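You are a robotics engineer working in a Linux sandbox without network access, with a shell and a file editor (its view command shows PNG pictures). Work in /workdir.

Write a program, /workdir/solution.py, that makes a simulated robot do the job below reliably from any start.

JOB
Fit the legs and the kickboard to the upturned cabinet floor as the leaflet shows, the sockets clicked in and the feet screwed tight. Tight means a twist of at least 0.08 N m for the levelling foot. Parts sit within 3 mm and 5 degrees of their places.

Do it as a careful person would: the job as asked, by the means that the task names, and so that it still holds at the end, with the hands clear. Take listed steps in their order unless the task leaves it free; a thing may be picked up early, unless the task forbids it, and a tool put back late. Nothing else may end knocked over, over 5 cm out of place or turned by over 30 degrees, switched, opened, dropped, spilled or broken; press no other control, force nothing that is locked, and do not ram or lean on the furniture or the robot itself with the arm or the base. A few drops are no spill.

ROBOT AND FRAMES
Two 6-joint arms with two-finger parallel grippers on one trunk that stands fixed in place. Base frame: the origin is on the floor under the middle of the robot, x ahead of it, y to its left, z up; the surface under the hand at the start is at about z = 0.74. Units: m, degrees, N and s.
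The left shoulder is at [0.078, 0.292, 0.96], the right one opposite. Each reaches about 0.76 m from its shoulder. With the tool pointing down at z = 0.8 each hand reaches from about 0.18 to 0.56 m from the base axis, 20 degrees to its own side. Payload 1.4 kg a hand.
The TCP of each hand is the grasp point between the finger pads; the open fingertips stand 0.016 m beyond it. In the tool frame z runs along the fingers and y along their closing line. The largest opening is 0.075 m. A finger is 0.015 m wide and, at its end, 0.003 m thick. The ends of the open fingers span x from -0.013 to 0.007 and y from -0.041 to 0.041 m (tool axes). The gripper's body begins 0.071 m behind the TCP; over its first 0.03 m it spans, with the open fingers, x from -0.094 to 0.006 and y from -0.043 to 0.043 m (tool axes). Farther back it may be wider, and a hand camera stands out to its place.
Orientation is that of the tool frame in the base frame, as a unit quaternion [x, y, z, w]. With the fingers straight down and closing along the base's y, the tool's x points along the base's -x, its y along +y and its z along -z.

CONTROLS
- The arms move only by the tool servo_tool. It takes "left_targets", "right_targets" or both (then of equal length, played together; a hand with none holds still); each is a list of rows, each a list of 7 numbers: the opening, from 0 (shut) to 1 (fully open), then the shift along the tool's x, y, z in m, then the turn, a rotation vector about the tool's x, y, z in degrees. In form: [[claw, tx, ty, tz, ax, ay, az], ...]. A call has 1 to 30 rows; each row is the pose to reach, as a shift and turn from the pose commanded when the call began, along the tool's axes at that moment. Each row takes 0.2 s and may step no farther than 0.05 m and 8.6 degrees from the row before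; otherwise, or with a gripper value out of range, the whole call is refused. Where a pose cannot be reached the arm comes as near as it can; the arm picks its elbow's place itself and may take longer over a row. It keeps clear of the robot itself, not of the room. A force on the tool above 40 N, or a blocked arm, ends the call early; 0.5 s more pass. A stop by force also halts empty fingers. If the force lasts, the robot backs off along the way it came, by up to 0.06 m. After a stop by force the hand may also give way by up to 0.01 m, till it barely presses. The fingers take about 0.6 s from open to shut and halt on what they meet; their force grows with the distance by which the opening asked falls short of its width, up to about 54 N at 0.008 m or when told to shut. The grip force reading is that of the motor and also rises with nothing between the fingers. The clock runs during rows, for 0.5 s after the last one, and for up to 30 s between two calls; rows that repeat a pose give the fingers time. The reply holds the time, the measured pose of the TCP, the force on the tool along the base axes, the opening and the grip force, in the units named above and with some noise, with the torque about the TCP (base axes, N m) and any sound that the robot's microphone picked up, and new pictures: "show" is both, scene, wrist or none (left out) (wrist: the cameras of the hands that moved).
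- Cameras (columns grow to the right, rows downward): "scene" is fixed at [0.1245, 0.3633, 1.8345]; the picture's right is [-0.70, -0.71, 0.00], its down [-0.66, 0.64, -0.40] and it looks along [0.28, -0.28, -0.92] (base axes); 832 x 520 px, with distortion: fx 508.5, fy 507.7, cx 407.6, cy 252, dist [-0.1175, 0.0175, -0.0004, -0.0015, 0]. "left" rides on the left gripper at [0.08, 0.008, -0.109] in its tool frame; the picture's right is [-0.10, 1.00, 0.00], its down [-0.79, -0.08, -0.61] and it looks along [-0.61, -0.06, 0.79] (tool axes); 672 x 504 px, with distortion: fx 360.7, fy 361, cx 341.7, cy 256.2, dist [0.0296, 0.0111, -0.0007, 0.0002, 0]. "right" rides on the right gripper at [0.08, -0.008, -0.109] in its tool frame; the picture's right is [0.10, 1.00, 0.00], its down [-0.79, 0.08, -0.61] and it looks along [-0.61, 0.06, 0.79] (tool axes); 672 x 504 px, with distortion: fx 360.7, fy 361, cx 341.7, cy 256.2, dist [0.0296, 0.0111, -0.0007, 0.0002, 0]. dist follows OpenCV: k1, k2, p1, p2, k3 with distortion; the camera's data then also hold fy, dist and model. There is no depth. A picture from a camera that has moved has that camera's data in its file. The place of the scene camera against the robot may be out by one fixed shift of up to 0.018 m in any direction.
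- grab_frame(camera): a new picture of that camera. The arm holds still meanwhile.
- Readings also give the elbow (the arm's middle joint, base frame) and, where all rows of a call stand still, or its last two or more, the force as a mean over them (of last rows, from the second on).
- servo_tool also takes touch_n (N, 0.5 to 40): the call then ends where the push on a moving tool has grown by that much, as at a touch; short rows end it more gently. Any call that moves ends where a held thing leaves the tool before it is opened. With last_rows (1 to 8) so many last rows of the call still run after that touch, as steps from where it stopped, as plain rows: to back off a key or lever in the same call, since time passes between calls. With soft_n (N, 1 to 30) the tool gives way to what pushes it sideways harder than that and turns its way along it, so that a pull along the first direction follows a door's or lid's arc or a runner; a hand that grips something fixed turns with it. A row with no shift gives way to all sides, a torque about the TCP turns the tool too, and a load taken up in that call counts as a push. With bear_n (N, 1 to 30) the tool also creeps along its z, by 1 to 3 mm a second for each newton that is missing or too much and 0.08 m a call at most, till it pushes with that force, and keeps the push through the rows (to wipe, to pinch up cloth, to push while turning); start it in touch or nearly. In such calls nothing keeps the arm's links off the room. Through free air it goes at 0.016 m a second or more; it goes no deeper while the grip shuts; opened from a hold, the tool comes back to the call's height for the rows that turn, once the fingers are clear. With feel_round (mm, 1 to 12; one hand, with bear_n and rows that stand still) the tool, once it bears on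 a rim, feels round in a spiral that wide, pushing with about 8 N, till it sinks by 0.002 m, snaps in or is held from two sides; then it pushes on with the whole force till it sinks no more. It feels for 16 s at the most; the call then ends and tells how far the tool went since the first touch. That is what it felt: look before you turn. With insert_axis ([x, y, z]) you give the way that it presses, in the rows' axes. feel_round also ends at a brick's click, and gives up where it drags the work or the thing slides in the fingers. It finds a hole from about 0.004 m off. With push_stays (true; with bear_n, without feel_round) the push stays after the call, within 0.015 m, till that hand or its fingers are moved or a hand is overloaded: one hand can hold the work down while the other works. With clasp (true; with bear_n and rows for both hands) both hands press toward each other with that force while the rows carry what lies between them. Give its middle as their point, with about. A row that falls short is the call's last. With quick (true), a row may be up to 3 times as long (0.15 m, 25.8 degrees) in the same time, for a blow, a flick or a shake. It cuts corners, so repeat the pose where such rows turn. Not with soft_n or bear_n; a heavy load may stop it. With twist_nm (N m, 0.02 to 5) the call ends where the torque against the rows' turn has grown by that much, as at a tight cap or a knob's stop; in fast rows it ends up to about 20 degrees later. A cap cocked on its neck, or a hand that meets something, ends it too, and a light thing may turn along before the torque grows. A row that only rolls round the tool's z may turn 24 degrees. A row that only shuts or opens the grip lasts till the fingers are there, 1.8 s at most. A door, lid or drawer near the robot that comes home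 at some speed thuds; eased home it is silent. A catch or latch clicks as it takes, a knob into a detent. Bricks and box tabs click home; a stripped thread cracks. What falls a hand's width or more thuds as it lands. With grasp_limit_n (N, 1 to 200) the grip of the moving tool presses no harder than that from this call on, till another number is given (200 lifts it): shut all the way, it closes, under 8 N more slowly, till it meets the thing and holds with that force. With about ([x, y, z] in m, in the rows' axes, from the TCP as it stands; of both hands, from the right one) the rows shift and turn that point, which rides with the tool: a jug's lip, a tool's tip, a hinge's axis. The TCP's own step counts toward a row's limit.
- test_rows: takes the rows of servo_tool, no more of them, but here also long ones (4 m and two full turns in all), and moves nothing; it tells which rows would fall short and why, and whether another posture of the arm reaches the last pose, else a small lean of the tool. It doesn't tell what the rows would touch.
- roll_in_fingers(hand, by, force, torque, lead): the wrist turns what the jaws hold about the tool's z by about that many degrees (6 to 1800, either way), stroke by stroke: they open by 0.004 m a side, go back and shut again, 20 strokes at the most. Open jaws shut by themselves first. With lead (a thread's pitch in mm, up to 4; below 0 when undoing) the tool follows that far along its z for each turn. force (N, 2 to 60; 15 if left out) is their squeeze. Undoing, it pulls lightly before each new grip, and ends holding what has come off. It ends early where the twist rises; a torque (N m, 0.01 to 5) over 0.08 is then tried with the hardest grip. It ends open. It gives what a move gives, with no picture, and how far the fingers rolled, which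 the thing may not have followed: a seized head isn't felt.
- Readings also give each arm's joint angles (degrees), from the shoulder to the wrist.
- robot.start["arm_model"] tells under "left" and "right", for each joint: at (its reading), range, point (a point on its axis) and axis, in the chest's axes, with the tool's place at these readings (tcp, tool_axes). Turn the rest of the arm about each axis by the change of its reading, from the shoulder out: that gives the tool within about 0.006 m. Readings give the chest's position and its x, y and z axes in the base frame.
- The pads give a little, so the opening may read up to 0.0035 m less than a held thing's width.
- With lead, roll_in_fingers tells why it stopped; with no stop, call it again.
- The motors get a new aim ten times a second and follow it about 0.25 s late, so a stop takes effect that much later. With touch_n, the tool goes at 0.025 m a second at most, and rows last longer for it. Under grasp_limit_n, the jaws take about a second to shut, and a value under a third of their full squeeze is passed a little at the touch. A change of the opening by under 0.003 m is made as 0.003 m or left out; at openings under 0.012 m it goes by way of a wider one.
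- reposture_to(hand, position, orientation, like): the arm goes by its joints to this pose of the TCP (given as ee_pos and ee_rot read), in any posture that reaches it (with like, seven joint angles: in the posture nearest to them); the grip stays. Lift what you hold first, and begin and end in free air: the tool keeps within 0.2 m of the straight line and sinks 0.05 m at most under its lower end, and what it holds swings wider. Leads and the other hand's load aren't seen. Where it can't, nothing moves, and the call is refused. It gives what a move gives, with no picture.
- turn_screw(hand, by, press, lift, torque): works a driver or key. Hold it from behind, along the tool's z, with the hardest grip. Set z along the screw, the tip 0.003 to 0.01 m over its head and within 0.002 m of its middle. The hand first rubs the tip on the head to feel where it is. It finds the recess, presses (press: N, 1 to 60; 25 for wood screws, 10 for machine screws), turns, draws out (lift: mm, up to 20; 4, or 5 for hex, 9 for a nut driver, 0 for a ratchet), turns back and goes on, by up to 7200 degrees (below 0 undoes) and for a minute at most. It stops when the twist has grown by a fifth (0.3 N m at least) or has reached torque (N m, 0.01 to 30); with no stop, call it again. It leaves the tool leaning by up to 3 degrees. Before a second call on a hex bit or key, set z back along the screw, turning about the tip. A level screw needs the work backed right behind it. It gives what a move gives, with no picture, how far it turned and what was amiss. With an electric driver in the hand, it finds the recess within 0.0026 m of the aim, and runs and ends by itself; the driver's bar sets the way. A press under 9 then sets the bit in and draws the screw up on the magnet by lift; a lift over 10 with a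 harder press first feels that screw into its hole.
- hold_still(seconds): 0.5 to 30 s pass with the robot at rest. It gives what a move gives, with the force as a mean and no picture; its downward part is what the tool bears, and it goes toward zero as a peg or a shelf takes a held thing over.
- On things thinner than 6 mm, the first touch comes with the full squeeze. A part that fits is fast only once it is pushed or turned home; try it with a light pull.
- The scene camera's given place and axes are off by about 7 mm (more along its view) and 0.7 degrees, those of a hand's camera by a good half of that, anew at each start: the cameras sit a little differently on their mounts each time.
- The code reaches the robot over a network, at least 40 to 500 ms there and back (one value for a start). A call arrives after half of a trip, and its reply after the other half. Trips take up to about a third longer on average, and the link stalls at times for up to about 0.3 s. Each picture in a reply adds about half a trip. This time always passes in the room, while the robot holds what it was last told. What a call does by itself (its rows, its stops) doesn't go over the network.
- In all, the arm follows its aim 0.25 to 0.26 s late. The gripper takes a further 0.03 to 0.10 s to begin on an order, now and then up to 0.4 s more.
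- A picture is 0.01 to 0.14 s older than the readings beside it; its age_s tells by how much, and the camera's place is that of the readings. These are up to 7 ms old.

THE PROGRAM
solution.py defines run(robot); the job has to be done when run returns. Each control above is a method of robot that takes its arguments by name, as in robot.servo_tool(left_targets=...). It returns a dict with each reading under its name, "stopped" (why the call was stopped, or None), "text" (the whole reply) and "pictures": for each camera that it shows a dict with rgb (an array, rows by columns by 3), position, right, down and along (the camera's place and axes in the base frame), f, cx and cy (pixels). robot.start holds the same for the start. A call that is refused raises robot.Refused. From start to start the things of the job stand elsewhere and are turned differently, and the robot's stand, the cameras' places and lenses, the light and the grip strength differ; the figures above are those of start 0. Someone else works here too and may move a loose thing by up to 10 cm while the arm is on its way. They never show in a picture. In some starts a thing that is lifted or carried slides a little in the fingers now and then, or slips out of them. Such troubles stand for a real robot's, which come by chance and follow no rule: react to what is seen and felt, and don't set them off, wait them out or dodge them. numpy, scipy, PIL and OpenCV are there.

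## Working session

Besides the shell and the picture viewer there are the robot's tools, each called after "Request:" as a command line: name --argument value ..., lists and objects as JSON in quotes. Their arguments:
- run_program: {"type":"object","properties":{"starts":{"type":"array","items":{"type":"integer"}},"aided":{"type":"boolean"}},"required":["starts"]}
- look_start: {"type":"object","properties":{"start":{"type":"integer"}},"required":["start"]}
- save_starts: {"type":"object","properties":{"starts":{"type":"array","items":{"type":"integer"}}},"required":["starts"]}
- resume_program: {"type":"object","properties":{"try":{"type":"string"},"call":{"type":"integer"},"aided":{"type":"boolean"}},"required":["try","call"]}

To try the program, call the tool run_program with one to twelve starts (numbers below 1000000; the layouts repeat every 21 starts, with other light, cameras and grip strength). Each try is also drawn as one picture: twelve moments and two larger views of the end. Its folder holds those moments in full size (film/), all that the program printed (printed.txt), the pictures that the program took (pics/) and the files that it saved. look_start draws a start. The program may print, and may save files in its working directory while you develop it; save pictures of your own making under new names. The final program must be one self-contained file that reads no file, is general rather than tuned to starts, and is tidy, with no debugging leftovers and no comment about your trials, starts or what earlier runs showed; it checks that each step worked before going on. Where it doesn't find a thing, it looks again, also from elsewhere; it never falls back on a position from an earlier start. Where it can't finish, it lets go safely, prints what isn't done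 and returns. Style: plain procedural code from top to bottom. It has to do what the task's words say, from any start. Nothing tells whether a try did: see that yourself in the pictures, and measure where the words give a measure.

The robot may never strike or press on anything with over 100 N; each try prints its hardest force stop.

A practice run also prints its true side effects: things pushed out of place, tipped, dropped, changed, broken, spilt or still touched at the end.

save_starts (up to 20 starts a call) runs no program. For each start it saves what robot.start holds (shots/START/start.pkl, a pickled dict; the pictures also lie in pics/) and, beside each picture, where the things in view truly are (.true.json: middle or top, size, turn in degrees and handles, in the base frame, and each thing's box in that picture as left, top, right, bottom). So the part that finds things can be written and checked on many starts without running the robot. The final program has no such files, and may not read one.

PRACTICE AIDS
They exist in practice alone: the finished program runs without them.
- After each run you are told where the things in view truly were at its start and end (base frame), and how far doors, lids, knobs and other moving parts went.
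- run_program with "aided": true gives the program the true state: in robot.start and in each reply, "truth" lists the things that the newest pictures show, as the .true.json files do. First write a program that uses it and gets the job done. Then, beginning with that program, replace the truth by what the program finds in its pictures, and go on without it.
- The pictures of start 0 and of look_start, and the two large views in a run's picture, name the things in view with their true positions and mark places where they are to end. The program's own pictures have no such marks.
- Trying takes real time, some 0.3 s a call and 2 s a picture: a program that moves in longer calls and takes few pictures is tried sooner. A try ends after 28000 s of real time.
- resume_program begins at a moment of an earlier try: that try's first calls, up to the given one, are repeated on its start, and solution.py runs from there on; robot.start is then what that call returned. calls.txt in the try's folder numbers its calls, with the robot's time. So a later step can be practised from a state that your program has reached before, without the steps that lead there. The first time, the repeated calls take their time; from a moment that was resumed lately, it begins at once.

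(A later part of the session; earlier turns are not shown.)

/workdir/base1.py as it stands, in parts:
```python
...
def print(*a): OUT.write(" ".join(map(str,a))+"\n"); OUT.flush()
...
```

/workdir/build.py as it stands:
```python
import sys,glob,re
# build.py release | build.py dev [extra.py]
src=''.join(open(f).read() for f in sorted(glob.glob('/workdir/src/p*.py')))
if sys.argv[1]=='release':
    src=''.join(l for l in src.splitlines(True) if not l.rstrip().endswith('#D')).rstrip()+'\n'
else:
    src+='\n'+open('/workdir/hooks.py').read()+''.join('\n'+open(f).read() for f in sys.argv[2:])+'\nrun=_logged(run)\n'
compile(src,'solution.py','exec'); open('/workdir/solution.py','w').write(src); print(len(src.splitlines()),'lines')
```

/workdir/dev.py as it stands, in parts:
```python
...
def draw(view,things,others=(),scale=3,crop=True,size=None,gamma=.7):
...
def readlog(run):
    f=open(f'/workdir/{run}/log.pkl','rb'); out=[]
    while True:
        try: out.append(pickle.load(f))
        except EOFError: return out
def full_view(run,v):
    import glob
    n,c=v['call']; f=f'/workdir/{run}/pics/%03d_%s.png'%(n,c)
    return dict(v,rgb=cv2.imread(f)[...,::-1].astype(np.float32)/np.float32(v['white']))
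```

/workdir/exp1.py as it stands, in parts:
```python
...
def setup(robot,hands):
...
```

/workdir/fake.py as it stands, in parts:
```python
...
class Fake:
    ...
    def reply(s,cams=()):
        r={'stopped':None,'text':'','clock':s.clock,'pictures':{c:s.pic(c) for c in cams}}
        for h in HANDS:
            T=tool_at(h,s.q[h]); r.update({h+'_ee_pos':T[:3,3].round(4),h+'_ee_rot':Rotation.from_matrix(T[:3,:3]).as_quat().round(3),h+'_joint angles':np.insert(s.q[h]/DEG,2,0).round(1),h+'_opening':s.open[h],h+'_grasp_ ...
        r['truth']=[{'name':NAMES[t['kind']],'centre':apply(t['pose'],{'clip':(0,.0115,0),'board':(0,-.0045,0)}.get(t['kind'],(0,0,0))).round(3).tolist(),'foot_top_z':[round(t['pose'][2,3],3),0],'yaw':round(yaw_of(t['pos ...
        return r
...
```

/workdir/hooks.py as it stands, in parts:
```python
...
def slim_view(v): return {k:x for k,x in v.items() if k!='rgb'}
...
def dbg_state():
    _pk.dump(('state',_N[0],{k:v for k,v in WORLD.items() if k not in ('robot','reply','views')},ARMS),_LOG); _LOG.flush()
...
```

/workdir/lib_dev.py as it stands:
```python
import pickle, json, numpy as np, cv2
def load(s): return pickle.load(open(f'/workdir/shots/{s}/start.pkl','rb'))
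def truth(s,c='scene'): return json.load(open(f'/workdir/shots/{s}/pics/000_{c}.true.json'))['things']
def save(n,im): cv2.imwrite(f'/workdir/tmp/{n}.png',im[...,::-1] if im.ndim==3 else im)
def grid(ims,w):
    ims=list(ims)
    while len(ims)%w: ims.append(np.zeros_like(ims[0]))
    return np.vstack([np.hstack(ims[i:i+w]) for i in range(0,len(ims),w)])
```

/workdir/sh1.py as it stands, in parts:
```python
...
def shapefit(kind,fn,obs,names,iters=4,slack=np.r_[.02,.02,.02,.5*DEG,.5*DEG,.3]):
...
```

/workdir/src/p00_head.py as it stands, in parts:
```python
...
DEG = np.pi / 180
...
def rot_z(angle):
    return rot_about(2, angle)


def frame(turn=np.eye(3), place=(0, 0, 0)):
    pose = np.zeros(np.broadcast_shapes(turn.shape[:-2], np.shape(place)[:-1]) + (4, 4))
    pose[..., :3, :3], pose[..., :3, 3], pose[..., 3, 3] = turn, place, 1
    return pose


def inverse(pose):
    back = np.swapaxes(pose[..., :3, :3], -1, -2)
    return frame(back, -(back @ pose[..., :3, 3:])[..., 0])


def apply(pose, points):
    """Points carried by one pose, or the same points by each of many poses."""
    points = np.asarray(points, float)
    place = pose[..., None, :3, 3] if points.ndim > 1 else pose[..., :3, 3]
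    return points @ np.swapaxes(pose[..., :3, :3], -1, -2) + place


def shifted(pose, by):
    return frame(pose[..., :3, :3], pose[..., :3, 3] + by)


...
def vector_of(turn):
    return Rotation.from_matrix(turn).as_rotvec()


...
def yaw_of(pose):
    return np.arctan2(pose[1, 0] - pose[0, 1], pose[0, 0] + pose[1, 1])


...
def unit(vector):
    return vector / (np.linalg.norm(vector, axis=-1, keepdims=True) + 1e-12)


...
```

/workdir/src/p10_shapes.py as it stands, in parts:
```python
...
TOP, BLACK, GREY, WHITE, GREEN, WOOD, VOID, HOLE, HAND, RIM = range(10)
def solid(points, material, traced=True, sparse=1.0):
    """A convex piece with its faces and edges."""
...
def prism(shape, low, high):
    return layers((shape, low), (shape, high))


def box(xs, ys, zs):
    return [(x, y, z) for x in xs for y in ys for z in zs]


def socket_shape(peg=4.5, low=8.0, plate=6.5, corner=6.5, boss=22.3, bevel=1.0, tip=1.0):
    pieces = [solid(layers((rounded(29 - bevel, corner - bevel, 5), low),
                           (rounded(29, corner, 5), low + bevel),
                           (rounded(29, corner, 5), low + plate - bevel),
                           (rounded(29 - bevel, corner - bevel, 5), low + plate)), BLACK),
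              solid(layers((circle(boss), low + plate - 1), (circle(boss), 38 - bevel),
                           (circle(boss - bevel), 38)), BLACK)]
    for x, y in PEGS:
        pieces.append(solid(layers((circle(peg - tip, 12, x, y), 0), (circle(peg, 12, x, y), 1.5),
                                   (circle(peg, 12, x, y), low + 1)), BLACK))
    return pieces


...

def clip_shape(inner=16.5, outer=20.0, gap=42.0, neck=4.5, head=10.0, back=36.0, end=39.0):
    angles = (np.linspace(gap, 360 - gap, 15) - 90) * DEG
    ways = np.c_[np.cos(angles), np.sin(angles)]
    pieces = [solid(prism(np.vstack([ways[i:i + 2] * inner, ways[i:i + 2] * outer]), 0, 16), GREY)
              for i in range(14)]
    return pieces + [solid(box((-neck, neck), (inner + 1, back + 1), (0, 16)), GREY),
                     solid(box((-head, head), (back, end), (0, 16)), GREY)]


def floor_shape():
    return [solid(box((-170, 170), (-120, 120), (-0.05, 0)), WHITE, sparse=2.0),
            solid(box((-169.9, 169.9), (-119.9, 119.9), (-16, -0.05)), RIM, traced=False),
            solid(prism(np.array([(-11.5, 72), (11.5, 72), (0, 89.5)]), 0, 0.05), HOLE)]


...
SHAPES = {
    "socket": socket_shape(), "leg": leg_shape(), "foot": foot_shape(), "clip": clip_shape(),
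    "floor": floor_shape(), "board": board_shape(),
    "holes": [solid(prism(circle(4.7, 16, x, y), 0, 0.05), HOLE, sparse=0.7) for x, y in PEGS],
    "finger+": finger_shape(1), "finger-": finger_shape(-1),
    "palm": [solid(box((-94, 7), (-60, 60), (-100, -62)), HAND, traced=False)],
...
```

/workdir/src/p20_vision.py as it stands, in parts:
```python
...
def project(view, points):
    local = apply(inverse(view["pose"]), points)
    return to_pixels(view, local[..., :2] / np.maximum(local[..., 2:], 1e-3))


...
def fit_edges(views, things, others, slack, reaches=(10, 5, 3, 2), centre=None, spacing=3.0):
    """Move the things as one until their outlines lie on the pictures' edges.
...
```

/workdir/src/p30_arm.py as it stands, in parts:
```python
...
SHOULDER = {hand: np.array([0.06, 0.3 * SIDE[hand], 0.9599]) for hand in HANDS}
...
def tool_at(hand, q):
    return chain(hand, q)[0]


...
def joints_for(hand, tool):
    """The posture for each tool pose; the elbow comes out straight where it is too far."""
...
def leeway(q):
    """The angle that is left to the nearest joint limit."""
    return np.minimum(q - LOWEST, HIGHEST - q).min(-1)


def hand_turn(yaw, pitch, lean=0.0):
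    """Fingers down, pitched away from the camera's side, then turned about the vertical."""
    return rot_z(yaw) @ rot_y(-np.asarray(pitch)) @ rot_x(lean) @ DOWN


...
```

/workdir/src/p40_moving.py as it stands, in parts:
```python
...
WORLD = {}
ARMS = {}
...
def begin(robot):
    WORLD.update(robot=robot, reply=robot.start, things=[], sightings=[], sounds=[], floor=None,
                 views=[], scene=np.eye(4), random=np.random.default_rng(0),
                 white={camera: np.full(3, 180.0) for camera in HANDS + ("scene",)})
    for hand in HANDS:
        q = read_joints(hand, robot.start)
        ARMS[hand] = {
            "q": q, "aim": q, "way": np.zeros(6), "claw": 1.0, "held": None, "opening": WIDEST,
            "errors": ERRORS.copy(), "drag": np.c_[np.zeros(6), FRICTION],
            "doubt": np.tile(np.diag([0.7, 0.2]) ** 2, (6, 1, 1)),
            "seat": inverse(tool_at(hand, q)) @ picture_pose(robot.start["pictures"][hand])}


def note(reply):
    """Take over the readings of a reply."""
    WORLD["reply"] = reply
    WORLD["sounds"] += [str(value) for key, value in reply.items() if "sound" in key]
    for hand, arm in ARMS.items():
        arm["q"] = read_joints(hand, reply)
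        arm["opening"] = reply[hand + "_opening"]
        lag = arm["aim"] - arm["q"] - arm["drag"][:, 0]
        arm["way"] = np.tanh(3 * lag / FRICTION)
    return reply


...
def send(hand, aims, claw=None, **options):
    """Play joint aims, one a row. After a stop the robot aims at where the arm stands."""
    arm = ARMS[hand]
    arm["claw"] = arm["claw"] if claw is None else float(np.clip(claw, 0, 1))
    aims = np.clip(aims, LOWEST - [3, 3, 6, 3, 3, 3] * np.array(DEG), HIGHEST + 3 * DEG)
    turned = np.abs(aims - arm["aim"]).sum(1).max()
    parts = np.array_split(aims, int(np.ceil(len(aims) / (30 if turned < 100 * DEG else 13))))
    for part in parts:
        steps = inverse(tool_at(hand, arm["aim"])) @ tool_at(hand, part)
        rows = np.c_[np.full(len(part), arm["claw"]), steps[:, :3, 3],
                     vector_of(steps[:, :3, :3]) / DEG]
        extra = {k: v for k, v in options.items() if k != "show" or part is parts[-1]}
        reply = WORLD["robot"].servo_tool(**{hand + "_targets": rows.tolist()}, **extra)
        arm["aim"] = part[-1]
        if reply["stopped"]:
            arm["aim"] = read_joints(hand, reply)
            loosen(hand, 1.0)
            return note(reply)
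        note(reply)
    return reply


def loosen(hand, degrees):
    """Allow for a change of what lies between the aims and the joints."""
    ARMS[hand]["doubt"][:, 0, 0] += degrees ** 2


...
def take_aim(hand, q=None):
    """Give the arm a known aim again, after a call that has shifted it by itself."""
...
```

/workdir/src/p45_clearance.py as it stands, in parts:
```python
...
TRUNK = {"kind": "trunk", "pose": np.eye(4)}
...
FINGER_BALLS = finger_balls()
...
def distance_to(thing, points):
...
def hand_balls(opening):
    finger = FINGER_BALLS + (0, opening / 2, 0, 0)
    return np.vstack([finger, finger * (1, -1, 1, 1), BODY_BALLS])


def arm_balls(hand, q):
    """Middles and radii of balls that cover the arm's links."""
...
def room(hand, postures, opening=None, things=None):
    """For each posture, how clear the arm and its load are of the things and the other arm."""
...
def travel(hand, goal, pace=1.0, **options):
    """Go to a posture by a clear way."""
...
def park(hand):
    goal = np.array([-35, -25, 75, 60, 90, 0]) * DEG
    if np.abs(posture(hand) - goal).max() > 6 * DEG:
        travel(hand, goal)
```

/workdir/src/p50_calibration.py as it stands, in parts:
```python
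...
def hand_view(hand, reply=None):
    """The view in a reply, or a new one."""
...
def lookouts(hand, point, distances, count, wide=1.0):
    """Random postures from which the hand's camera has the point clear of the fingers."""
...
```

```bash
cd /workdir; python3 - <<'E'
import re
s=open('src/p40_moving.py').read()
s=s.replace('''    WORLD["sounds"] += [str(value) for key, value in reply.items() if "sound" in key]
''','''    WORLD["sounds"] += str(reply.get("heard") or "")
''').replace('sounds=[]','sounds=""')
s=s.replace('''            loosen(hand, 1.0)
            return note(reply)
        note(reply)
''','''            loosen(hand, 1.0)
            return note(reply)
        note(reply)
        if any(key.startswith(hand + " hand out of reach") for key in reply):
            return dict(take_aim(hand), stopped="out of reach", pictures={})
''')
open('src/p40_moving.py','w').write(s)
s=open('src/p10_shapes.py').read()
s=s.replace('def socket_shape(peg=4.5, low=8.0, plate=6.5','def socket_shape(peg=4.5, low=10.0, plate=4.5')
open('src/p10_shapes.py','w').write(s)
E
cat sh1.py | head -60; cat > exp2.py <<'E'
def run(robot):
    setup(robot,['left','right'])
    rng=np.random.default_rng(1); data=[]
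    h='left'
    travel(h,joints_for(h,frame(hand_turn(0.,0.),(.33,.3,.98))))
    C=tool_at(h,ARMS[h]['aim'])
    while len(data)<700:
        T=frame(hand_turn(rng.uniform(-180,180)*DEG,rng.uniform(-35,45)*DEG,rng.choice([0,0,1])*rng.uniform(-30,30)*DEG),(rng.uniform(.17,.32),rng.uniform(-.05,.58),rng.uniform(.755,.92)))
        q=joints_for(h,T)
        if leeway(q)<0: continue
        b=hand_balls(.075); mid=np.vstack([apply(T,b[:,:3]),arm_balls(h,q)[0][2:]]); rad=np.r_[b[:,3],arm_balls(h,q)[1][2:]]
        g=min((distance_to(TRUNK,mid)-rad).min(),(np.linalg.norm(mid[:,:2]-SHOULDER[h][:2],axis=1)-rad-.03)[:len(b)].min())
        if not 0<g<.075: continue
        rows=[]
        for P in (shifted(T,(.1,0,.05)),T):
            S=inverse(C)@P; rows.append([1.,*S[:3,3],*(vector_of(S[:3,:3])/DEG)])
        r=robot.r.test_rows(left_targets=rows); data.append((q,r['text']))
    pickle.dump(data,open('body.pkl','wb'))
    park(h)
    def views(h,tag,point,dist,n,wide=1.,cond=lambda v:True):
        P=lookouts(h,point,dist,4000,wide); P=P[room(h,P)>.035]; P=P[tool_at(h,P)[:,0,3]<.62]
        cam=(tool_at(h,P)@ARMS[h]['seat'])[:,:3,3]; ok=np.array([cond(c) for c in cam]); P,cam=P[ok],cam[ok]; d=unit(cam-point)
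        ch=[int(d[:,2].argmax())]
        while len(ch)<n: ch.append(int(cdist(d,d[ch]).min(1).argmax()))
        for i in ch:
            v=hand_view(h,travel(h,P[i],rest=2,show='wrist')); _pk.dump(('view',tag,slim_view(v)),_LOG)
        park(h)
    clip=min([t for t in WORLD['things'] if t['kind']=='clip'],key=lambda t:t['pose'][0,3]); board=[t for t in WORLD['things'] if t['kind']=='board'][0]
    WORLD['things'].append({'kind':'leaflet','pose':frame(rot_z(-np.pi/2),(.68,0,.74))@frame(rot_z(np.pi))})
    views('right','clip',clip['pose'][:3,3],(.17,.22),7)
    views('right','rail',apply(board['pose'],(.115,-.012,.03)),(.17,.24),7,cond=lambda c:c[0]<.52)
    views('left','board',apply(board['pose'],(0,0,.03)),(.25,.36),5)
    dbg_state()
E
python3 build.py dev exp1.py exp2.py
```

```text
from dev import *
import dev, inspect
import kin
CAL={'left':([1.09,0.21,0.13,-0.35,2.48,-1.47],[-1.04,.69,-1.7,-.07,-.51,.93]),'right':([-0.2,-0.39,1.11,-0.7,-0.21,-0.27],[2.97,-1.93,2.29,.01,.21,1.21])}
L=pickle.load(open('runs/008_start15/log.pkl','rb'))
def view_of(i,L=L,cal=True):
    r=L[i][2]; h,p=list(r['pictures'].items())[0]; M=rep_tool(r,h); T=M
    if cal: o,m=CAL[h]; T=kin.fk(h,kin.ik(h,M)+o)@frame(turn_of(np.array(m[3:])*DEG),np.array(m[:3])*MM)
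    v=make_view(p,T@inverse(M)@rep_cam(p),(190,185,180)); v['own']=hand_things(T,r[h+'_opening']); return v
def tthings(s):
    out=[]
    for t in truth(s):
        k={'cabinet leg':'leg','leg socket':'socket','levelling foot':'foot','plinth clip':'clip','cabinet floor':'floor','green kickboard':'board'}[t['name']]
        T=frame(rot_z(t['yaw']*DEG),[*t['centre'][:2],t['foot_top_z'][0]])
        if k=='floor': T[2,3]=.756
        if k=='board': T=T@frame(place=(0,.0045,0))
        if k=='clip': T=T@frame(place=(0,-.0115,0))
        out.append({'kind':k,'pose':T,'tilt':t['tilt']})
    return out
def nearest(th,kind,xy): return min([t for t in th if t['kind']==kind],key=lambda t:np.linalg.norm(t['pose'][:2,3]-xy))
def shapefit(kind,fn,obs,names,iters=4,slack=np.r_[.02,.02,.02,.5*DEG,.5*DEG,.3]):
    par={k:v.default for k,v in inspect.signature(fn).parameters.items() if k in names}
    for it in range(iters):
        SHAPES[kind]=fn(**par); A=[];b=[]
        for o in obs:
            v,t,oth=o[:3]; f=fit_edges([v],[t],oth,slack,(8,4,3,2) if it==0 else (3,2),centre=o[3] if len(o)>3 else None); t['pose']=f['pose']; t['f']=f
        n=len(par); H=np.eye(n)/1.5**2; g=np.zeros(n)
        for o in obs:
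            v,t,oth=o[:3]; SHAPES[kind]=fn(**par)
            pts,nr,ch=visible_edges(v,[t],oth,3,1.5); miss,st=find_steps(v,pts,nr,ch,3); J=edge_rows(v,pts,nr,t['pose'][:3,3]); U=project(v,pts); cols=[]
            from scipy.spatial import cKDTree
            for k in par:
                SHAPES[kind]=fn(**{**par,k:par[k]+.3}); p2,n2,_=visible_edges(v,[t],oth,3,.5); U2=project(v,p2)
                d,j=cKDTree(np.c_[U2,n2*4]).query(np.c_[U,nr*4]); cols.append(np.where(d<2.5,((U2[j]-U)*n2[j]).sum(1),0)/.3)
            S=np.array(cols).T; w=np.clip(st/.012-.3,0,1)/(1+(miss/.6)**2)**2
            Hpp=(J.T*w)@J+np.diag(1/slack**2); Hps=(J.T*w)@S
            H+=(S.T*w)@S-Hps.T@np.linalg.solve(Hpp,Hps); g+=S.T@(w*miss)-Hps.T@np.linalg.solve(Hpp,J.T@(w*miss))
        d=np.linalg.solve(H,g)*1.0
        for k,x in zip(par,d): par[k]=max(par[k]+x,.05) if par[k]>0 else par[k]+x
    SHAPES[kind]=fn(**par)
    print(kind,{k:'%.2f(%.2f)'%(v,s) for (k,v),s in zip(par.items(),np.sqrt(np.diag(np.linalg.inv(H))))},['%.2f'%o[1]['f']['share'] for o in obs])
    return [draw(o[0],[o[1]],o[2]) for o in obs]
if __name__=='__main__':
    th=tthings(15); ims=[]
    def ob(i,kind,xy,L=L,th=th,cal=True):
        t=nearest(th,kind,xy); v=view_of(i,L,cal); c=dict(t); oth=[x for x in th if x is not t]
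        best=max((fit_edges([v],[dict(c,pose=shifted(c['pose'],[dx,dy,0]))],oth,np.r_[.02,.02,.01,.02,.02,.1],(14,8,4,2)) for dx,dy in ([(0,0)] if cal else [(a,b) for a in (-.01,0,.01) for b in (-.01,0,.01)])),key=lambda f:f['count'])
        c['pose']=best['pose']; return [v,c,oth,t['pose']]
    ims+=shapefit('socket',socket_shape,[ob(22,'socket',[.398,.263]),ob(23,'socket',[.398,.263]),ob(24,'socket',[.398,.263]),ob(25,'socket',[.31,.275])],['peg','low','plate','corner','boss','bevel','tip'],8)
    ims+=shapefit('leg',leg_shape,[ob(i,'leg',[.49,.21]) for i in (26,27,28)],['half','cut','spigot','bore','bevel','tip'],8)
    ims+=shapefit('foot',foot_shape,[ob(38,'foot',[.627,-.398]),ob(40,'foot',[.345,-.465]),ob(41,'foot',[.345,-.465])],['stem','neck','collar','knob','rim','bevel','tip'],8)
    save('a',grid([i[::-1,::-1] for i in ims],5))
1324 lines
```

Request:
run_program --starts '[0]' --aided true

```text
start 0: the program ran to its end; ended at 252 s after 781 calls; force stops 0; side effects: none; picture: runs/012_start0/film.png
truly, at the start (base frame, m): cabinet floor middle [0.317, 0.049, 0.748], turned -93.0 degrees; cabinet leg middle [0.508, 0.284, 0.787], turned 170.0 degrees; cabinet leg middle [0.565, 0.135, 0.787], turned 162.0 degrees; cabinet leg middle [0.429, 0.325, 0.787], turned -28.0 degrees; cabinet leg middle [0.339, 0.521, 0.787], turned -50.0 degrees; plinth clip middle [0.285, -0.186, 0.748], turned -20.0 degrees; plinth clip middle [0.561, -0.202, 0.748], turned -12.0 degrees; green kickboard middle [0.509, 0.03, 0.803], turned -90.0 degrees; leg socket middle [0.214, 0.35, 0.759], turned 32.0 degrees; levelling foot middle [0.574, -0.118, 0.772], turned 23.0 degrees; leg socket middle [0.28, 0.447, 0.759], turned 91.0 degrees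; levelling foot middle [0.342, -0.32, 0.772], turned -163.0 degrees; leg socket middle [0.348, 0.312, 0.759], turned 150.0 degrees; levelling foot middle [0.206, -0.189, 0.772], turned 159.0 degrees; leg socket middle [0.45, 0.465, 0.759], turned 35.0 degrees; levelling foot middle [0.393, -0.145, 0.772], turned -37.0 degrees
truly, at the end (base frame, m): cabinet floor middle [0.317, 0.049, 0.748], turned -93.0 degrees; cabinet leg middle [0.508, 0.284, 0.787], turned 170.0 degrees; cabinet leg middle [0.565, 0.135, 0.787], turned 162.0 degrees; cabinet leg middle [0.429, 0.325, 0.787], turned -28.0 degrees; plinth clip middle [0.285, -0.186, 0.748], turned -20.0 degrees; plinth clip middle [0.561, -0.202, 0.748], turned -12.0 degrees; green kickboard middle [0.509, 0.03, 0.803], turned -90.0 degrees; levelling foot middle [0.574, -0.118, 0.772], turned 23.0 degrees; levelling foot middle [0.342, -0.32, 0.772], turned -163.0 degrees; leg socket middle [0.348, 0.312, 0.759], turned 150.0 degrees; levelling foot middle [0.206, -0.189, 0.772], turned 159.0 degrees; leg socket middle [0.45, 0.465, 0.759], turned 35.0 degrees; levelling foot middle [0.393, -0.145, 0.772], turned -37.0 degrees
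```

```bash
cd /workdir; tail -3 runs/012_start0/out.txt | cut -c1-250; cat > an9.py <<'E'
from dev import *
import re,collections
data=pickle.load(open('runs/012_start0/body.pkl','rb'))
print(collections.Counter(re.sub(r'[\d.]+ (m|deg)','#',t)[:150] for q,t in data).most_common(12))
h='left'; Q=np.array([q for q,t in data]); T=tool_at(h,Q); bad=np.array(['body' in t or 'itself' in t for q,t in data]); ok=np.array(['short' not in t for q,t in data])
b=hand_balls(.075); mid=apply(T,b[:,:3]); 
nf=2*len(FINGER_BALLS)
gt=(distance_to(TRUNK,mid)-b[:,3]); gj=np.linalg.norm(mid[...,:2]-SHOULDER[h][:2],axis=-1)-b[:,3]
own,sz=arm_balls(h,Q); ga=(distance_to(TRUNK,own)-sz)[:,2:].min(1)
F=np.c_[gt[:,:nf].min(1),gt[:,nf:-5].min(1),gt[:,-5:].min(1),ga,gj[:,:nf].min(1),gj[:,nf:-5].min(1),gj[:,-5:].min(1)]*1000
print(ok.sum(),bad.sum()); print('ok min',F[ok].min(0)); 
i=np.argsort(-np.minimum(F[bad][:,:4].min(1),F[bad][:,4:].min(1)-30))[:14]; print(np.c_[F[bad][i],T[bad][i,:3,3]*1000,Q[bad][i]/DEG].round(0))
m=np.minimum(F[:,:4].min(1),F[:,4:].min(1)-30)
for a in range(0,75,5): s=(m>=a)&(m<a+5); print(a,ok[s].sum(),bad[s].sum(),end=' | ')
E
python3 an9.py
```

```text
38 98s cal right [-0.22  0.58 -1.03 -0.36  0.49 -2.95] [-3.7 -5.4  2.   0.1 -0.1 -0.2] [-0.    0.02  0.15  0.37 -0.28  0.  ] [-0.16 -0.03 -0.21  0.11 -0.02 -0.14] floor [320.63  48.12 756.  ] -93.17
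38 98s    truth floor [0.317, 0.049, 0.748] [0.74, 0.756] yaw -93.00 tilt 0
cpu 10 s
[('every row is in reach', 595), ("left hand would fall short: row 2 (row 2: the arm would meet the robot's body; short by # and #rees; no clear posture reaches the last pose from here;", 47), ('left hand would fall short: row 1 (row 1: joint 4 at its end (1 is at the shoulder); short by # and #rees; another posture of the arm reaches the last', 31), ('left hand would fall short: row 1, 2 (row 1: joint 6 at its end (1 is at the shoulder); short by # and #rees; another posture of the arm reaches the l', 11), ('left hand would fall short: row 1, 2 (row 1: joint 4 at its end (1 is at the shoulder); short by # and #rees; another posture of the arm reaches the l', 10), ('left hand would fall short: row 1, 2 (row 1: joint 6 at its end (1 is at the shoulder); short by # and #rees; no clear posture reaches the last pose f', 2), ('left hand would fall short: row 1 (row 1: joint 6 at its end (1 is at the shoulder); short by # and #rees; another posture of the arm reaches the last', 2), ('left hand would fall short: row 1, 2 (row 1: joint 4 at its end (1 is at the shoulder); short by # and #rees; no clear posture reaches the last pose f', 1), ("left hand would fall short: row 2 (row 2: the arm would meet the robot's body; short by # and #rees; no clear posture reaches the last pose from here)", 1)]
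595 48
ok min [ 0.09  0.89  0.07 30.91 75.46 70.43 55.79]
[[ 41. 123. 119. 185.  71.  84. 133. 190. 302. 900.  -7. -31. 144.  69.  70. -96.]
 [ 48. 131. 174. 147.  69.  83. 132. 174. 374. 907. -54. -32. 144.  68.  89.  89.]
 [ 53. 131. 109. 136.  64.  73. 109. 177. 358. 911. -46. -37. 145.  68.  61. -81.]
 [ 37.  91.  98. 176. 141. 141.  59. 226. 298. 856.  -2. -15. 146.  42.  92.  18.]
 [ 95. 113.  78. 161. 163. 122.  56. 266. 324. 905. -30. -33. 151.  32.  58. -12.]
 [ 55. 134. 117. 207.  55.  69. 129. 174. 287. 914.  24. -31. 142.  79. 115. 111.]
 [ 25. 106. 143. 164.  62.  76. 119. 184. 309. 883. -27. -32. 150.  63.  88.  79.]
 [ 36.  87. 168. 171.  55.  69. 107. 177. 336. 896.  31. -25. 150.  65. 109. -61.]
 [ 32. 115. 144. 196.  53.  60.  78. 171. 348. 900.   3. -46. 152.  61.  97. -49.]
 [ 80. 123.  98. 171. 160. 121.  49. 246. 354. 896. -18. -33. 149.  37.  86.  -8.]
 [ 15.  29. 137. 112. 171. 186. 210. 266. 190. 863.  59.  14. 132.  49. 122. -63.]
 [ 23.  71.  42. 111. 143.  91.  45. 171. 457. 861. -52. -43. 164.  22.  89. -15.]
 [ 13.  95. 108. 179. 111. 119.  82. 196. 262. 864.  13. -13. 143.  53.  79. -39.]
 [ 13.  81. 147. 165. 109. 125. 155. 183. 412. 871. -11.  -4. 142.  55. 108. -61.]]
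0 17 12 | 5 28 15 | 10 32 10 | 15 34 2 | 20 43 2 | 25 41 4 | 30 50 1 | 35 44 1 | 40 41 1 | 45 64 0 | 50 48 0 | 55 39 0 | 60 46 0 | 65 37 0 | 70 31 0 | 
```

```bash
cd /workdir; cat >> an9.py <<'E'
print()
G=F[:,:3].min(1)
for a in (8,12,16,20,25):
  for zt in (1.0,1.03,1.1):
    base=np.linalg.norm(np.maximum(np.stack([np.linalg.norm(mid[...,:2]-SHOULDER[h][:2],axis=-1),mid[...,2]-zt],-1),0),axis=-1)-b[:,3]; J=base.min(1)*1000
    s=bad&(G>=a); r=np.sort(J[s])[::-1]; print(a,zt,r[:6].round(0),'lost ok',((G<a)|(J<r[min(1,len(r)-1)]))[ok].sum())
s=bad&(J>75); print(np.c_[F[s],T[s,:3,3]*1000,Q[s]/DEG].round(0))
E
python3 an9.py | tail -32; cat > an10.py <<'E'
from dev import *
run='runs/012_start0'; L=readlog(run); V=[(l[1],full_view(run,l[2])) for l in L if l[0]=='view']
st=[l for l in L if l[0]=='state'][-1]; TH=st[2]['things']
if __name__=='__main__':
    clip=min([t for t in TH if t['kind']=='clip'],key=lambda t:t['pose'][0,3])
    ims=[]
    for tag,v in V:
        if tag=='clip':
            f=fit_edges([v],[clip],[t for t in TH if t is not clip and t['kind'] in SHAPES],np.r_[.02,.02,.003,.01,.01,.1]); ims.append(draw(v,[dict(clip,pose=f['pose'])],size=380)[::-1,::-1])
    save('a',grid(ims,4))
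E
python3 an10.py
```

```text
20 1.0 [71. 69. 64. 62. 59. 56.] lost ok 118
20 1.03 [71. 69. 64. 62. 59. 56.] lost ok 118
20 1.1 [71. 69. 64. 62. 59. 56.] lost ok 118
25 1.0 [71. 69. 64. 62. 59. 56.] lost ok 161
25 1.03 [71. 69. 64. 62. 59. 56.] lost ok 161
25 1.1 [71. 69. 64. 62. 59. 56.] lost ok 161
[[   3.   21.  126.   94.  277.  290.  333.  275.   31.  817.   66.   27.  115.   39.  104.  -88.]
 [  13.   95.  108.  179.  111.  119.   82.  196.  262.  864.   13.  -13.  143.   53.   79.  -39.]
 [  13.   34.    7.  114.  114.  101.   79.  231.  273.  813.   21.  -25.  166.   17.  113.   44.]
 [  11.   30.  132.  118.  117.  125.  200.  273.  288.  817.   22.   -6.  154.   28.  100. -111.]
 [   1.   18.  125.   74.  237.  221.  272.  277.   49.  852.   69.    8.  142.    8.  116. -101.]
 [   8.   12.    7.   73.  129.  129.  140.  234.  203.  768.   14.    1.  165.   -4.   85.   60.]
 [   0.   14.  112.  100.  142.  155.  190.  259.  256.  811.   40.    9.  145.   32.  109.  -70.]
 [  57.   59.    8.   93.  289.  251.  283.  267.   -8.  849.   65.    8.  139.   -4.  122.   61.]
 [   2.   47.  117.  128.  244.  257.  286.  228.   46.  808.   56.   18.  124.   36.   75.  -82.]
 [  52.   53.    5.  113.  275.  268.  300.  276.   26.  803.   56.   17.  130.   14.  113.   78.]
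 [   1.    3.  100.   69.  113.  121.  180.  272.  270.  799.  -25.    5.  161.   10.   62.   98.]
 [  11.   90.  145.  168.   80.   94.  141.  190.  368.  870.  -49.  -26.  151.   55.   86.   87.]
 [  68.   68.    4.  110.  188.  154.  178.  307.  198.  820.   27.   -9.  161.   -7.  110.   58.]
 [  12.   19.    5.   99.  140.  141.  101.  210.  422.  791.  -43.   -6.  159.   11.   75.  -41.]
 [  12.   76.  139.  158.  103.  134.  211.  193.  358.  851.  -31.    9.  132.   71.   97.  109.]
 [   7.   91.   28.   93.  291.  303.  271.  170.  -19.  865.   66.   24.  101.   54.   91.   48.]
 [  13.   81.  147.  165.  109.  125.  155.  183.  412.  871.  -11.   -4.  142.   55.  108.  -61.]
 [  15.   29.  137.  112.  171.  186.  210.  266.  190.  863.   59.   14.  132.   49.  122.  -63.]
 [  47.   57.    8.  119.  207.  154.   91.  270.  180.  818.   29.  -12.  159.   -0.   89.   -2.]
 [   6.   74.  141.  136.  192.  223.  143.  179.  138.  866.   53.   20.  115.   65.   90.    1.]
 [   6.   38.   11.  100.  191.  205.  248.  220.  105.  821.   63.    9.  134.   40.  123.   97.]
 [   0.   25.  111.  106.  229.  242.  286.  237.   72.  781.   52.   21.  129.   31.   75.  -92.]
 [   3.   46.  134.   54.  246.  260.  255.  183.   29.  861.   75.   18.  113.   52.   94.  -59.]
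 [   4.   50.  119.    1.  326.  348.  331.  177.  -48.  864.   84.   46.   76.   75.  108.  -47.]
 [  12.   37.  121.   60.  311.  324.  368.  242.  -36.  833.   74.   30.  106.   43.  104.  -92.]
 [   6.   76.   54.   60.  278.  259.  194.  175.   -5.  865.   72.    5.  127.   23.  101.   23.]][ WARN:0@0.269] global loadsave.cpp:275 findDecoder imread_('/workdir/runs/012_start0/pics/044_right.png'): can't open/read file: check file path/integrity
Traceback (most recent call last):
  File "/workdir/an10.py", line 2, in <module>
    run='runs/012_start0'; L=readlog(run); V=[(l[1],full_view(run,l[2])) for l in L if l[0]=='view']
                                                    ~~~~~~~~~^^^^^^^^^^
  File "/workdir/dev.py", line 25, in full_view
    return dict(v,rgb=cv2.imread(f)[...,::-1].astype(np.float32)/np.float32(v['white']))
                      ~~~~~~~~~~~~~^^^^^^^^^^
TypeError: 'NoneType' object is not subscriptable
```

View /workdir/tmp/a.png

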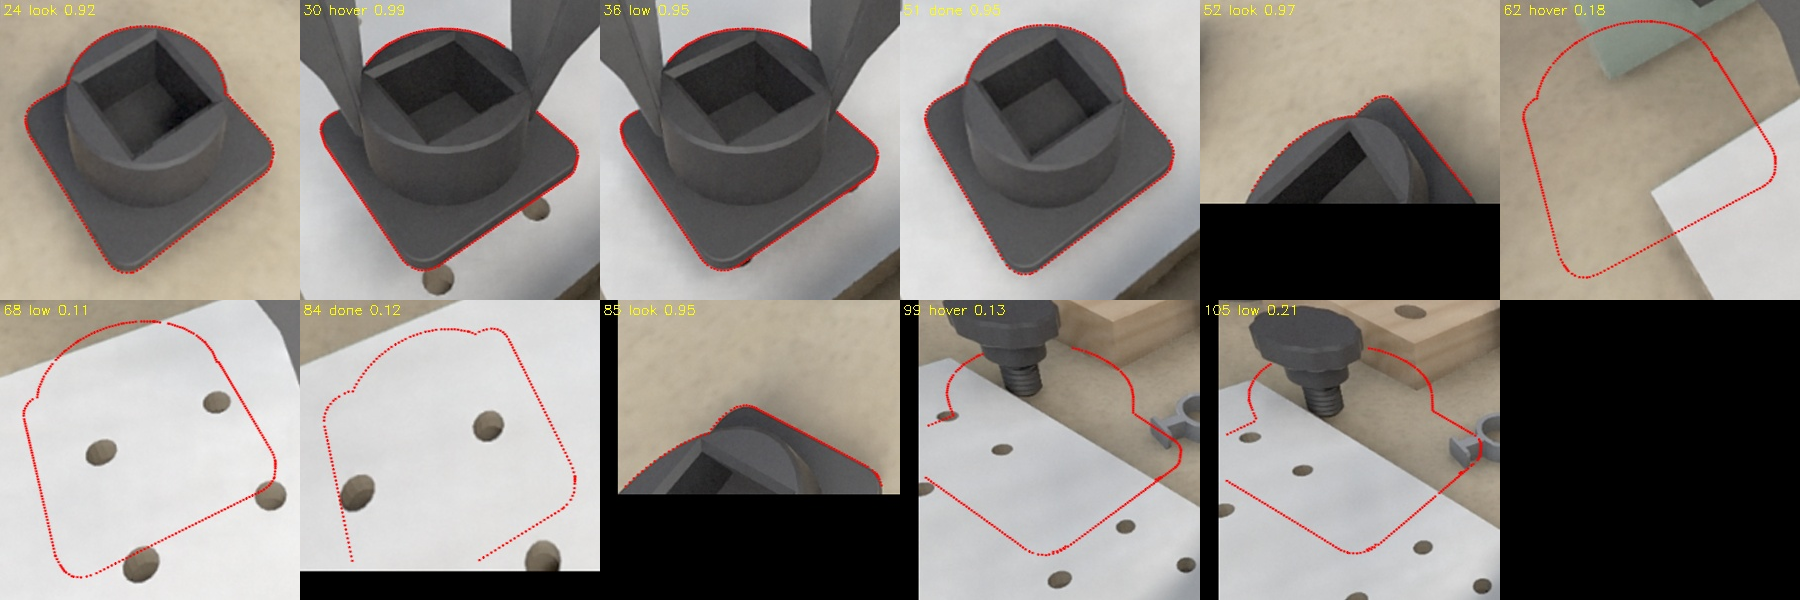

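```bash
cd /workdir; sed -i "s/V=\[(l\[1\],full_view(run,l\[2\]))/V=[(l[1],full_view(run,dict(l[2],call=(l[2]['call'][0]+700,l[2]['call'][1]))))/" an10.py; python3 an10.py
```

```text
[ WARN:0@0.258] global loadsave.cpp:275 findDecoder imread_('/workdir/runs/012_start0/pics/742_right.png'): can't open/read file: check file path/integrity
Traceback (most recent call last):
  File "/workdir/an10.py", line 2, in <module>
    run='runs/012_start0'; L=readlog(run); V=[(l[1],full_view(run,dict(l[2],call=(l[2]['call'][0]+700,l[2]['call'][1])))) for l in L if l[0]=='view']
                                                    ~~~~~~~~~^^^^^^^^^^^^^^^^^^^^^^^^^^^^^^^^^^^^^^^^^^^^^^^^^^^^^^^^^^^
  File "/workdir/dev.py", line 25, in full_view
    return dict(v,rgb=cv2.imread(f)[...,::-1].astype(np.float32)/np.float32(v['white']))
                      ~~~~~~~~~~~~~^^^^^^^^^^
TypeError: 'NoneType' object is not subscriptable
```

View /workdir/tmp/a.png

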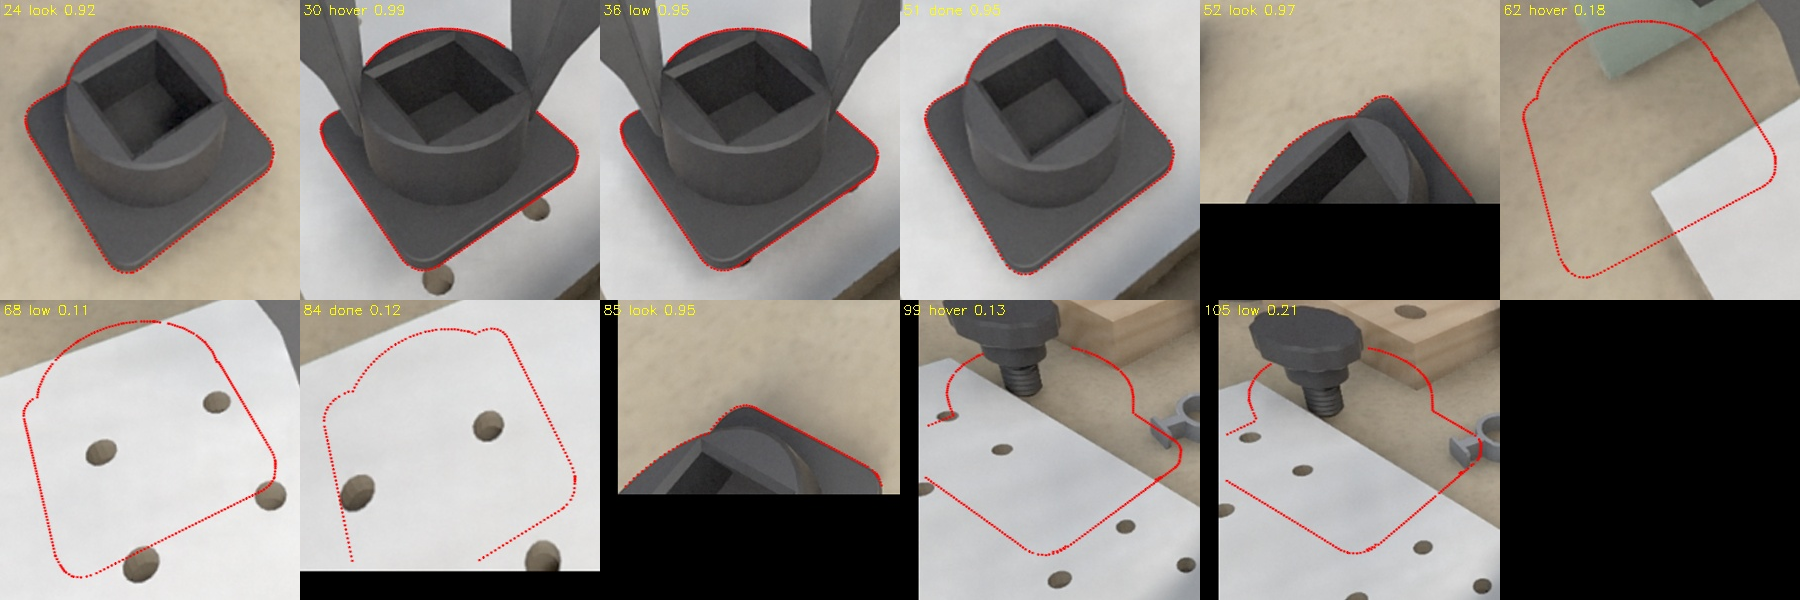

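```bash
cd /workdir; ls runs/012_start0/pics/*.png | xargs -n1 basename | tr '\n' ' '; python3 -c "
from dev import *
print([l[2]['call'] for l in readlog('runs/012_start0') if l[0]=='view'])"; sed -n '1,4p;38,41p;738,750p' runs/012_start0/calls.txt | cut -c1-100
```

```text
000_left.png 000_right.png 000_scene.png 007_left.png 010_left.png 011_left.png 013_left.png 014_left.png 016_left.png 017_left.png 020_left.png 021_left.png 023_left.png 024_left.png 027_left.png 033_right.png 034_right.png 036_right.png 037_right.png 038_right.png 040_right.png 041_right.png 042_right.png 045_right.png 047_right.png 048_right.png 049_right.png 765_right.png 767_right.png 771_right.png 774_right.png 775_right.png 777_right.png 780_right.png 786_right.png 790_right.png 792_right.png 793_right.png 796_right.png 797_right.png 798_right.png 803_left.png 805_left.png 807_left.png 809_left.png 810_left.png [(42, 'right'), (44, 'right'), (47, 'right'), (49, 'right'), (50, 'right'), (52, 'right'), (54, 'right'), (59, 'right'), (62, 'right'), (64, 'right'), (65, 'right'), (67, 'right'), (68, 'right'), (69, 'right'), (73, 'left'), (75, 'left'), (76, 'left'), (78, 'left'), (79, 'left')]
1 2.2 s servo_tool
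2 4.2 s servo_tool
3 6.4 s servo_tool
4 8.5 s servo_tool
38 97.7 s servo_tool
39 100.9 s servo_tool
40 101.0 s test_rows
41 101.0 s test_rows
738 142.2 s test_rows
739 142.2 s test_rows
740 145.4 s servo_tool
741 148.6 s servo_tool
742 151.0 s servo_tool
743 154.3 s servo_tool
744 157.5 s servo_tool
745 160.3 s servo_tool
746 162.8 s servo_tool
747 165.2 s servo_tool
748 168.0 s servo_tool
749 170.8 s servo_tool
750 173.9 s servo_tool
```

```bash
cd /workdir; python3 - <<'E'
s=open('dev.py').read()
i=s.index('def full_view')
s=s[:i]+'''_PM={}
def pic_file(run,call):
    import glob
    if run not in _PM:
        m={}
        for c in ('left','right','scene'):
            fs=sorted(glob.glob(f'/workdir/{run}/pics/*_{c}.png'),key=lambda f:int(f.split('/')[-1].split('_')[0]))
            ns=[0]+[l[1] for l in readlog(run) if l[0]=='call' and c in l[4].get('pictures',{})]
            m.update({(n,c):f for n,f in zip(ns,fs)})
        _PM[run]=m
    return _PM[run][call]
def full_view(run,v):
    return dict(v,rgb=cv2.imread(pic_file(run,v['call'] or (0,v['hand'] or 'scene')))[...,::-1].astype(np.float32)/np.float32(v['white']))
'''
open('dev.py','w').write(s)
E
sed -i "s/full_view(run,dict(l\[2\],call=(l\[2\]\['call'\]\[0\]+700,l\[2\]\['call'\]\[1\])))/full_view(run,l[2])/" an10.py; rm tmp/a.png; python3 an10.py
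```

```text
(no output)
```

View /workdir/tmp/a.png

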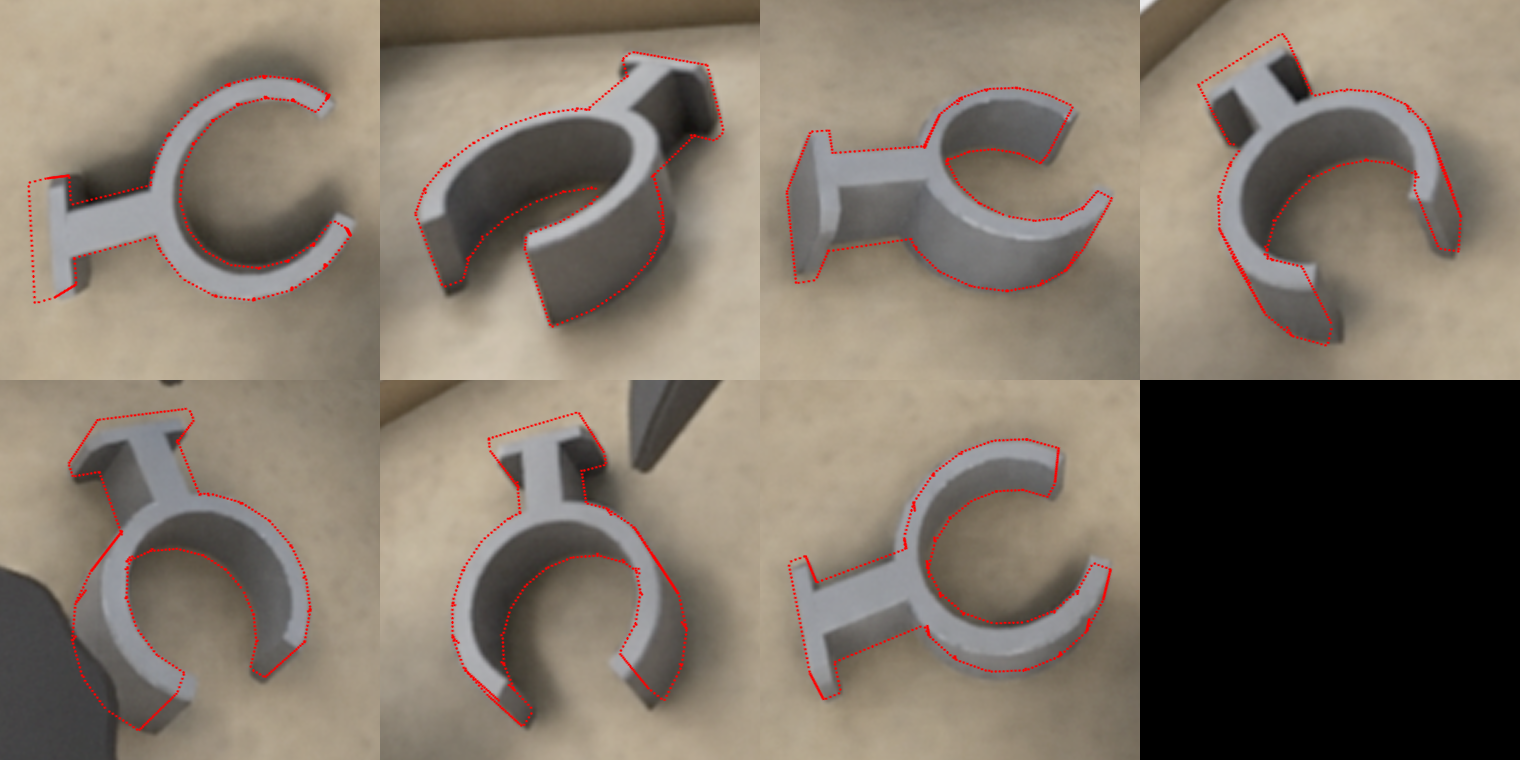

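```bash
cd /workdir; python3 - <<'E'
s=open('src/p10_shapes.py').read()
i=s.index('def clip_shape'); j=s.index('def floor_shape')
s=s[:i]+'''def clip_shape(inner=16.3, outer=20.2, gap=39.0, neck=4.0, head=10.0, back=34.5, end=37.5, cut=2.5):
    angles = (np.linspace(gap, 360 - gap, 19) - 90) * DEG
    ways = np.c_[np.cos(angles), np.sin(angles)]
    pieces = [solid(prism(np.vstack([ways[i:i + 2] * inner, ways[i:i + 2] * outer]), 0, 16), GREY)
              for i in range(18)]
    return pieces + [solid(box((-neck, neck), (inner + 1, back + 1), (0, 16)), GREY),
                     solid(box((-head, head), (back, end), (cut, 16 - cut))
                           + box((cut - head, head - cut), (back, end), (0, 16)), GREY)]


'''+s[j:]
open('src/p10_shapes.py','w').write(s)
s=open('sh1.py').read()
i=s.index('def shapefit'); j=s.index("if __name__")
open('shapefit.py','w').write('from dev import *\nimport inspect\n'+s[i:j])
E
cat > an11.py <<'E'
from an10 import *
from shapefit import shapefit
clip=min([t for t in TH if t['kind']=='clip'],key=lambda t:t['pose'][0,3]); oth=[t for t in TH if t is not clip and t['kind'] in SHAPES]
obs=[[v,dict(clip),oth,clip['pose']] for tag,v in V if tag=='clip']
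ims=shapefit('clip',clip_shape,obs,['inner','outer','gap','neck','head','back','end','cut'],8,np.r_[.02,.02,.002,.3*DEG,.3*DEG,.3])
for o in obs: print((o[1]['pose'][:3,3]*1000).round(1),yaw_of(o[1]['pose'])/DEG)
board=[t for t in TH if t['kind']=='board'][0]
R=[]
for tag,v in V:
    if tag=='rail':
        u=project(v,apply(board['pose'],[(.115,-.012,.03)]))[0]; im=(255*np.clip(v['rgb']*.9,0,1)**.5).astype(np.uint8); k=2.8
        R.append(cv2.warpAffine(im,np.array([[k,0,190-u[0]*k],[0,k,190-u[1]*k]]),(380,380),flags=cv2.INTER_CUBIC)[::-1,::-1])
save('a',grid([cv2.resize(i[::-1,::-1],(380,380)) for i in ims[:1]]+R,4))
save('b',grid([cv2.resize((255*np.clip(v['rgb']*.9,0,1)**.7).astype(np.uint8)[::-1,::-1],None,fx=.8,fy=.8) for tag,v in V if tag=='board'],3))
E
python3 an11.py
```

```text
clip {'inner': '16.68(0.05)', 'outer': '20.96(0.06)', 'gap': '35.42(0.16)', 'neck': '3.95(0.06)', 'head': '10.82(0.06)', 'back': '35.33(0.11)', 'end': '38.15(0.11)', 'cut': '2.36(0.13)'} ['0.64', '0.75', '0.91', '0.73', '0.75', '0.75', '0.87']
[ 283.  -199.2  738.2] -19.660575291069545
[ 283.1 -197.4  736.7] -20.459263620888635
[ 284.7 -196.3  738.5] -19.294102122288148
[ 286.1 -197.6  737.4] -20.08675181842762
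[ 286.  -195.1  739.1] -20.07144891637134
[ 283.9 -197.4  737.7] -20.165076965377725
[ 286.3 -198.4  738. ] -19.777873024644418
```

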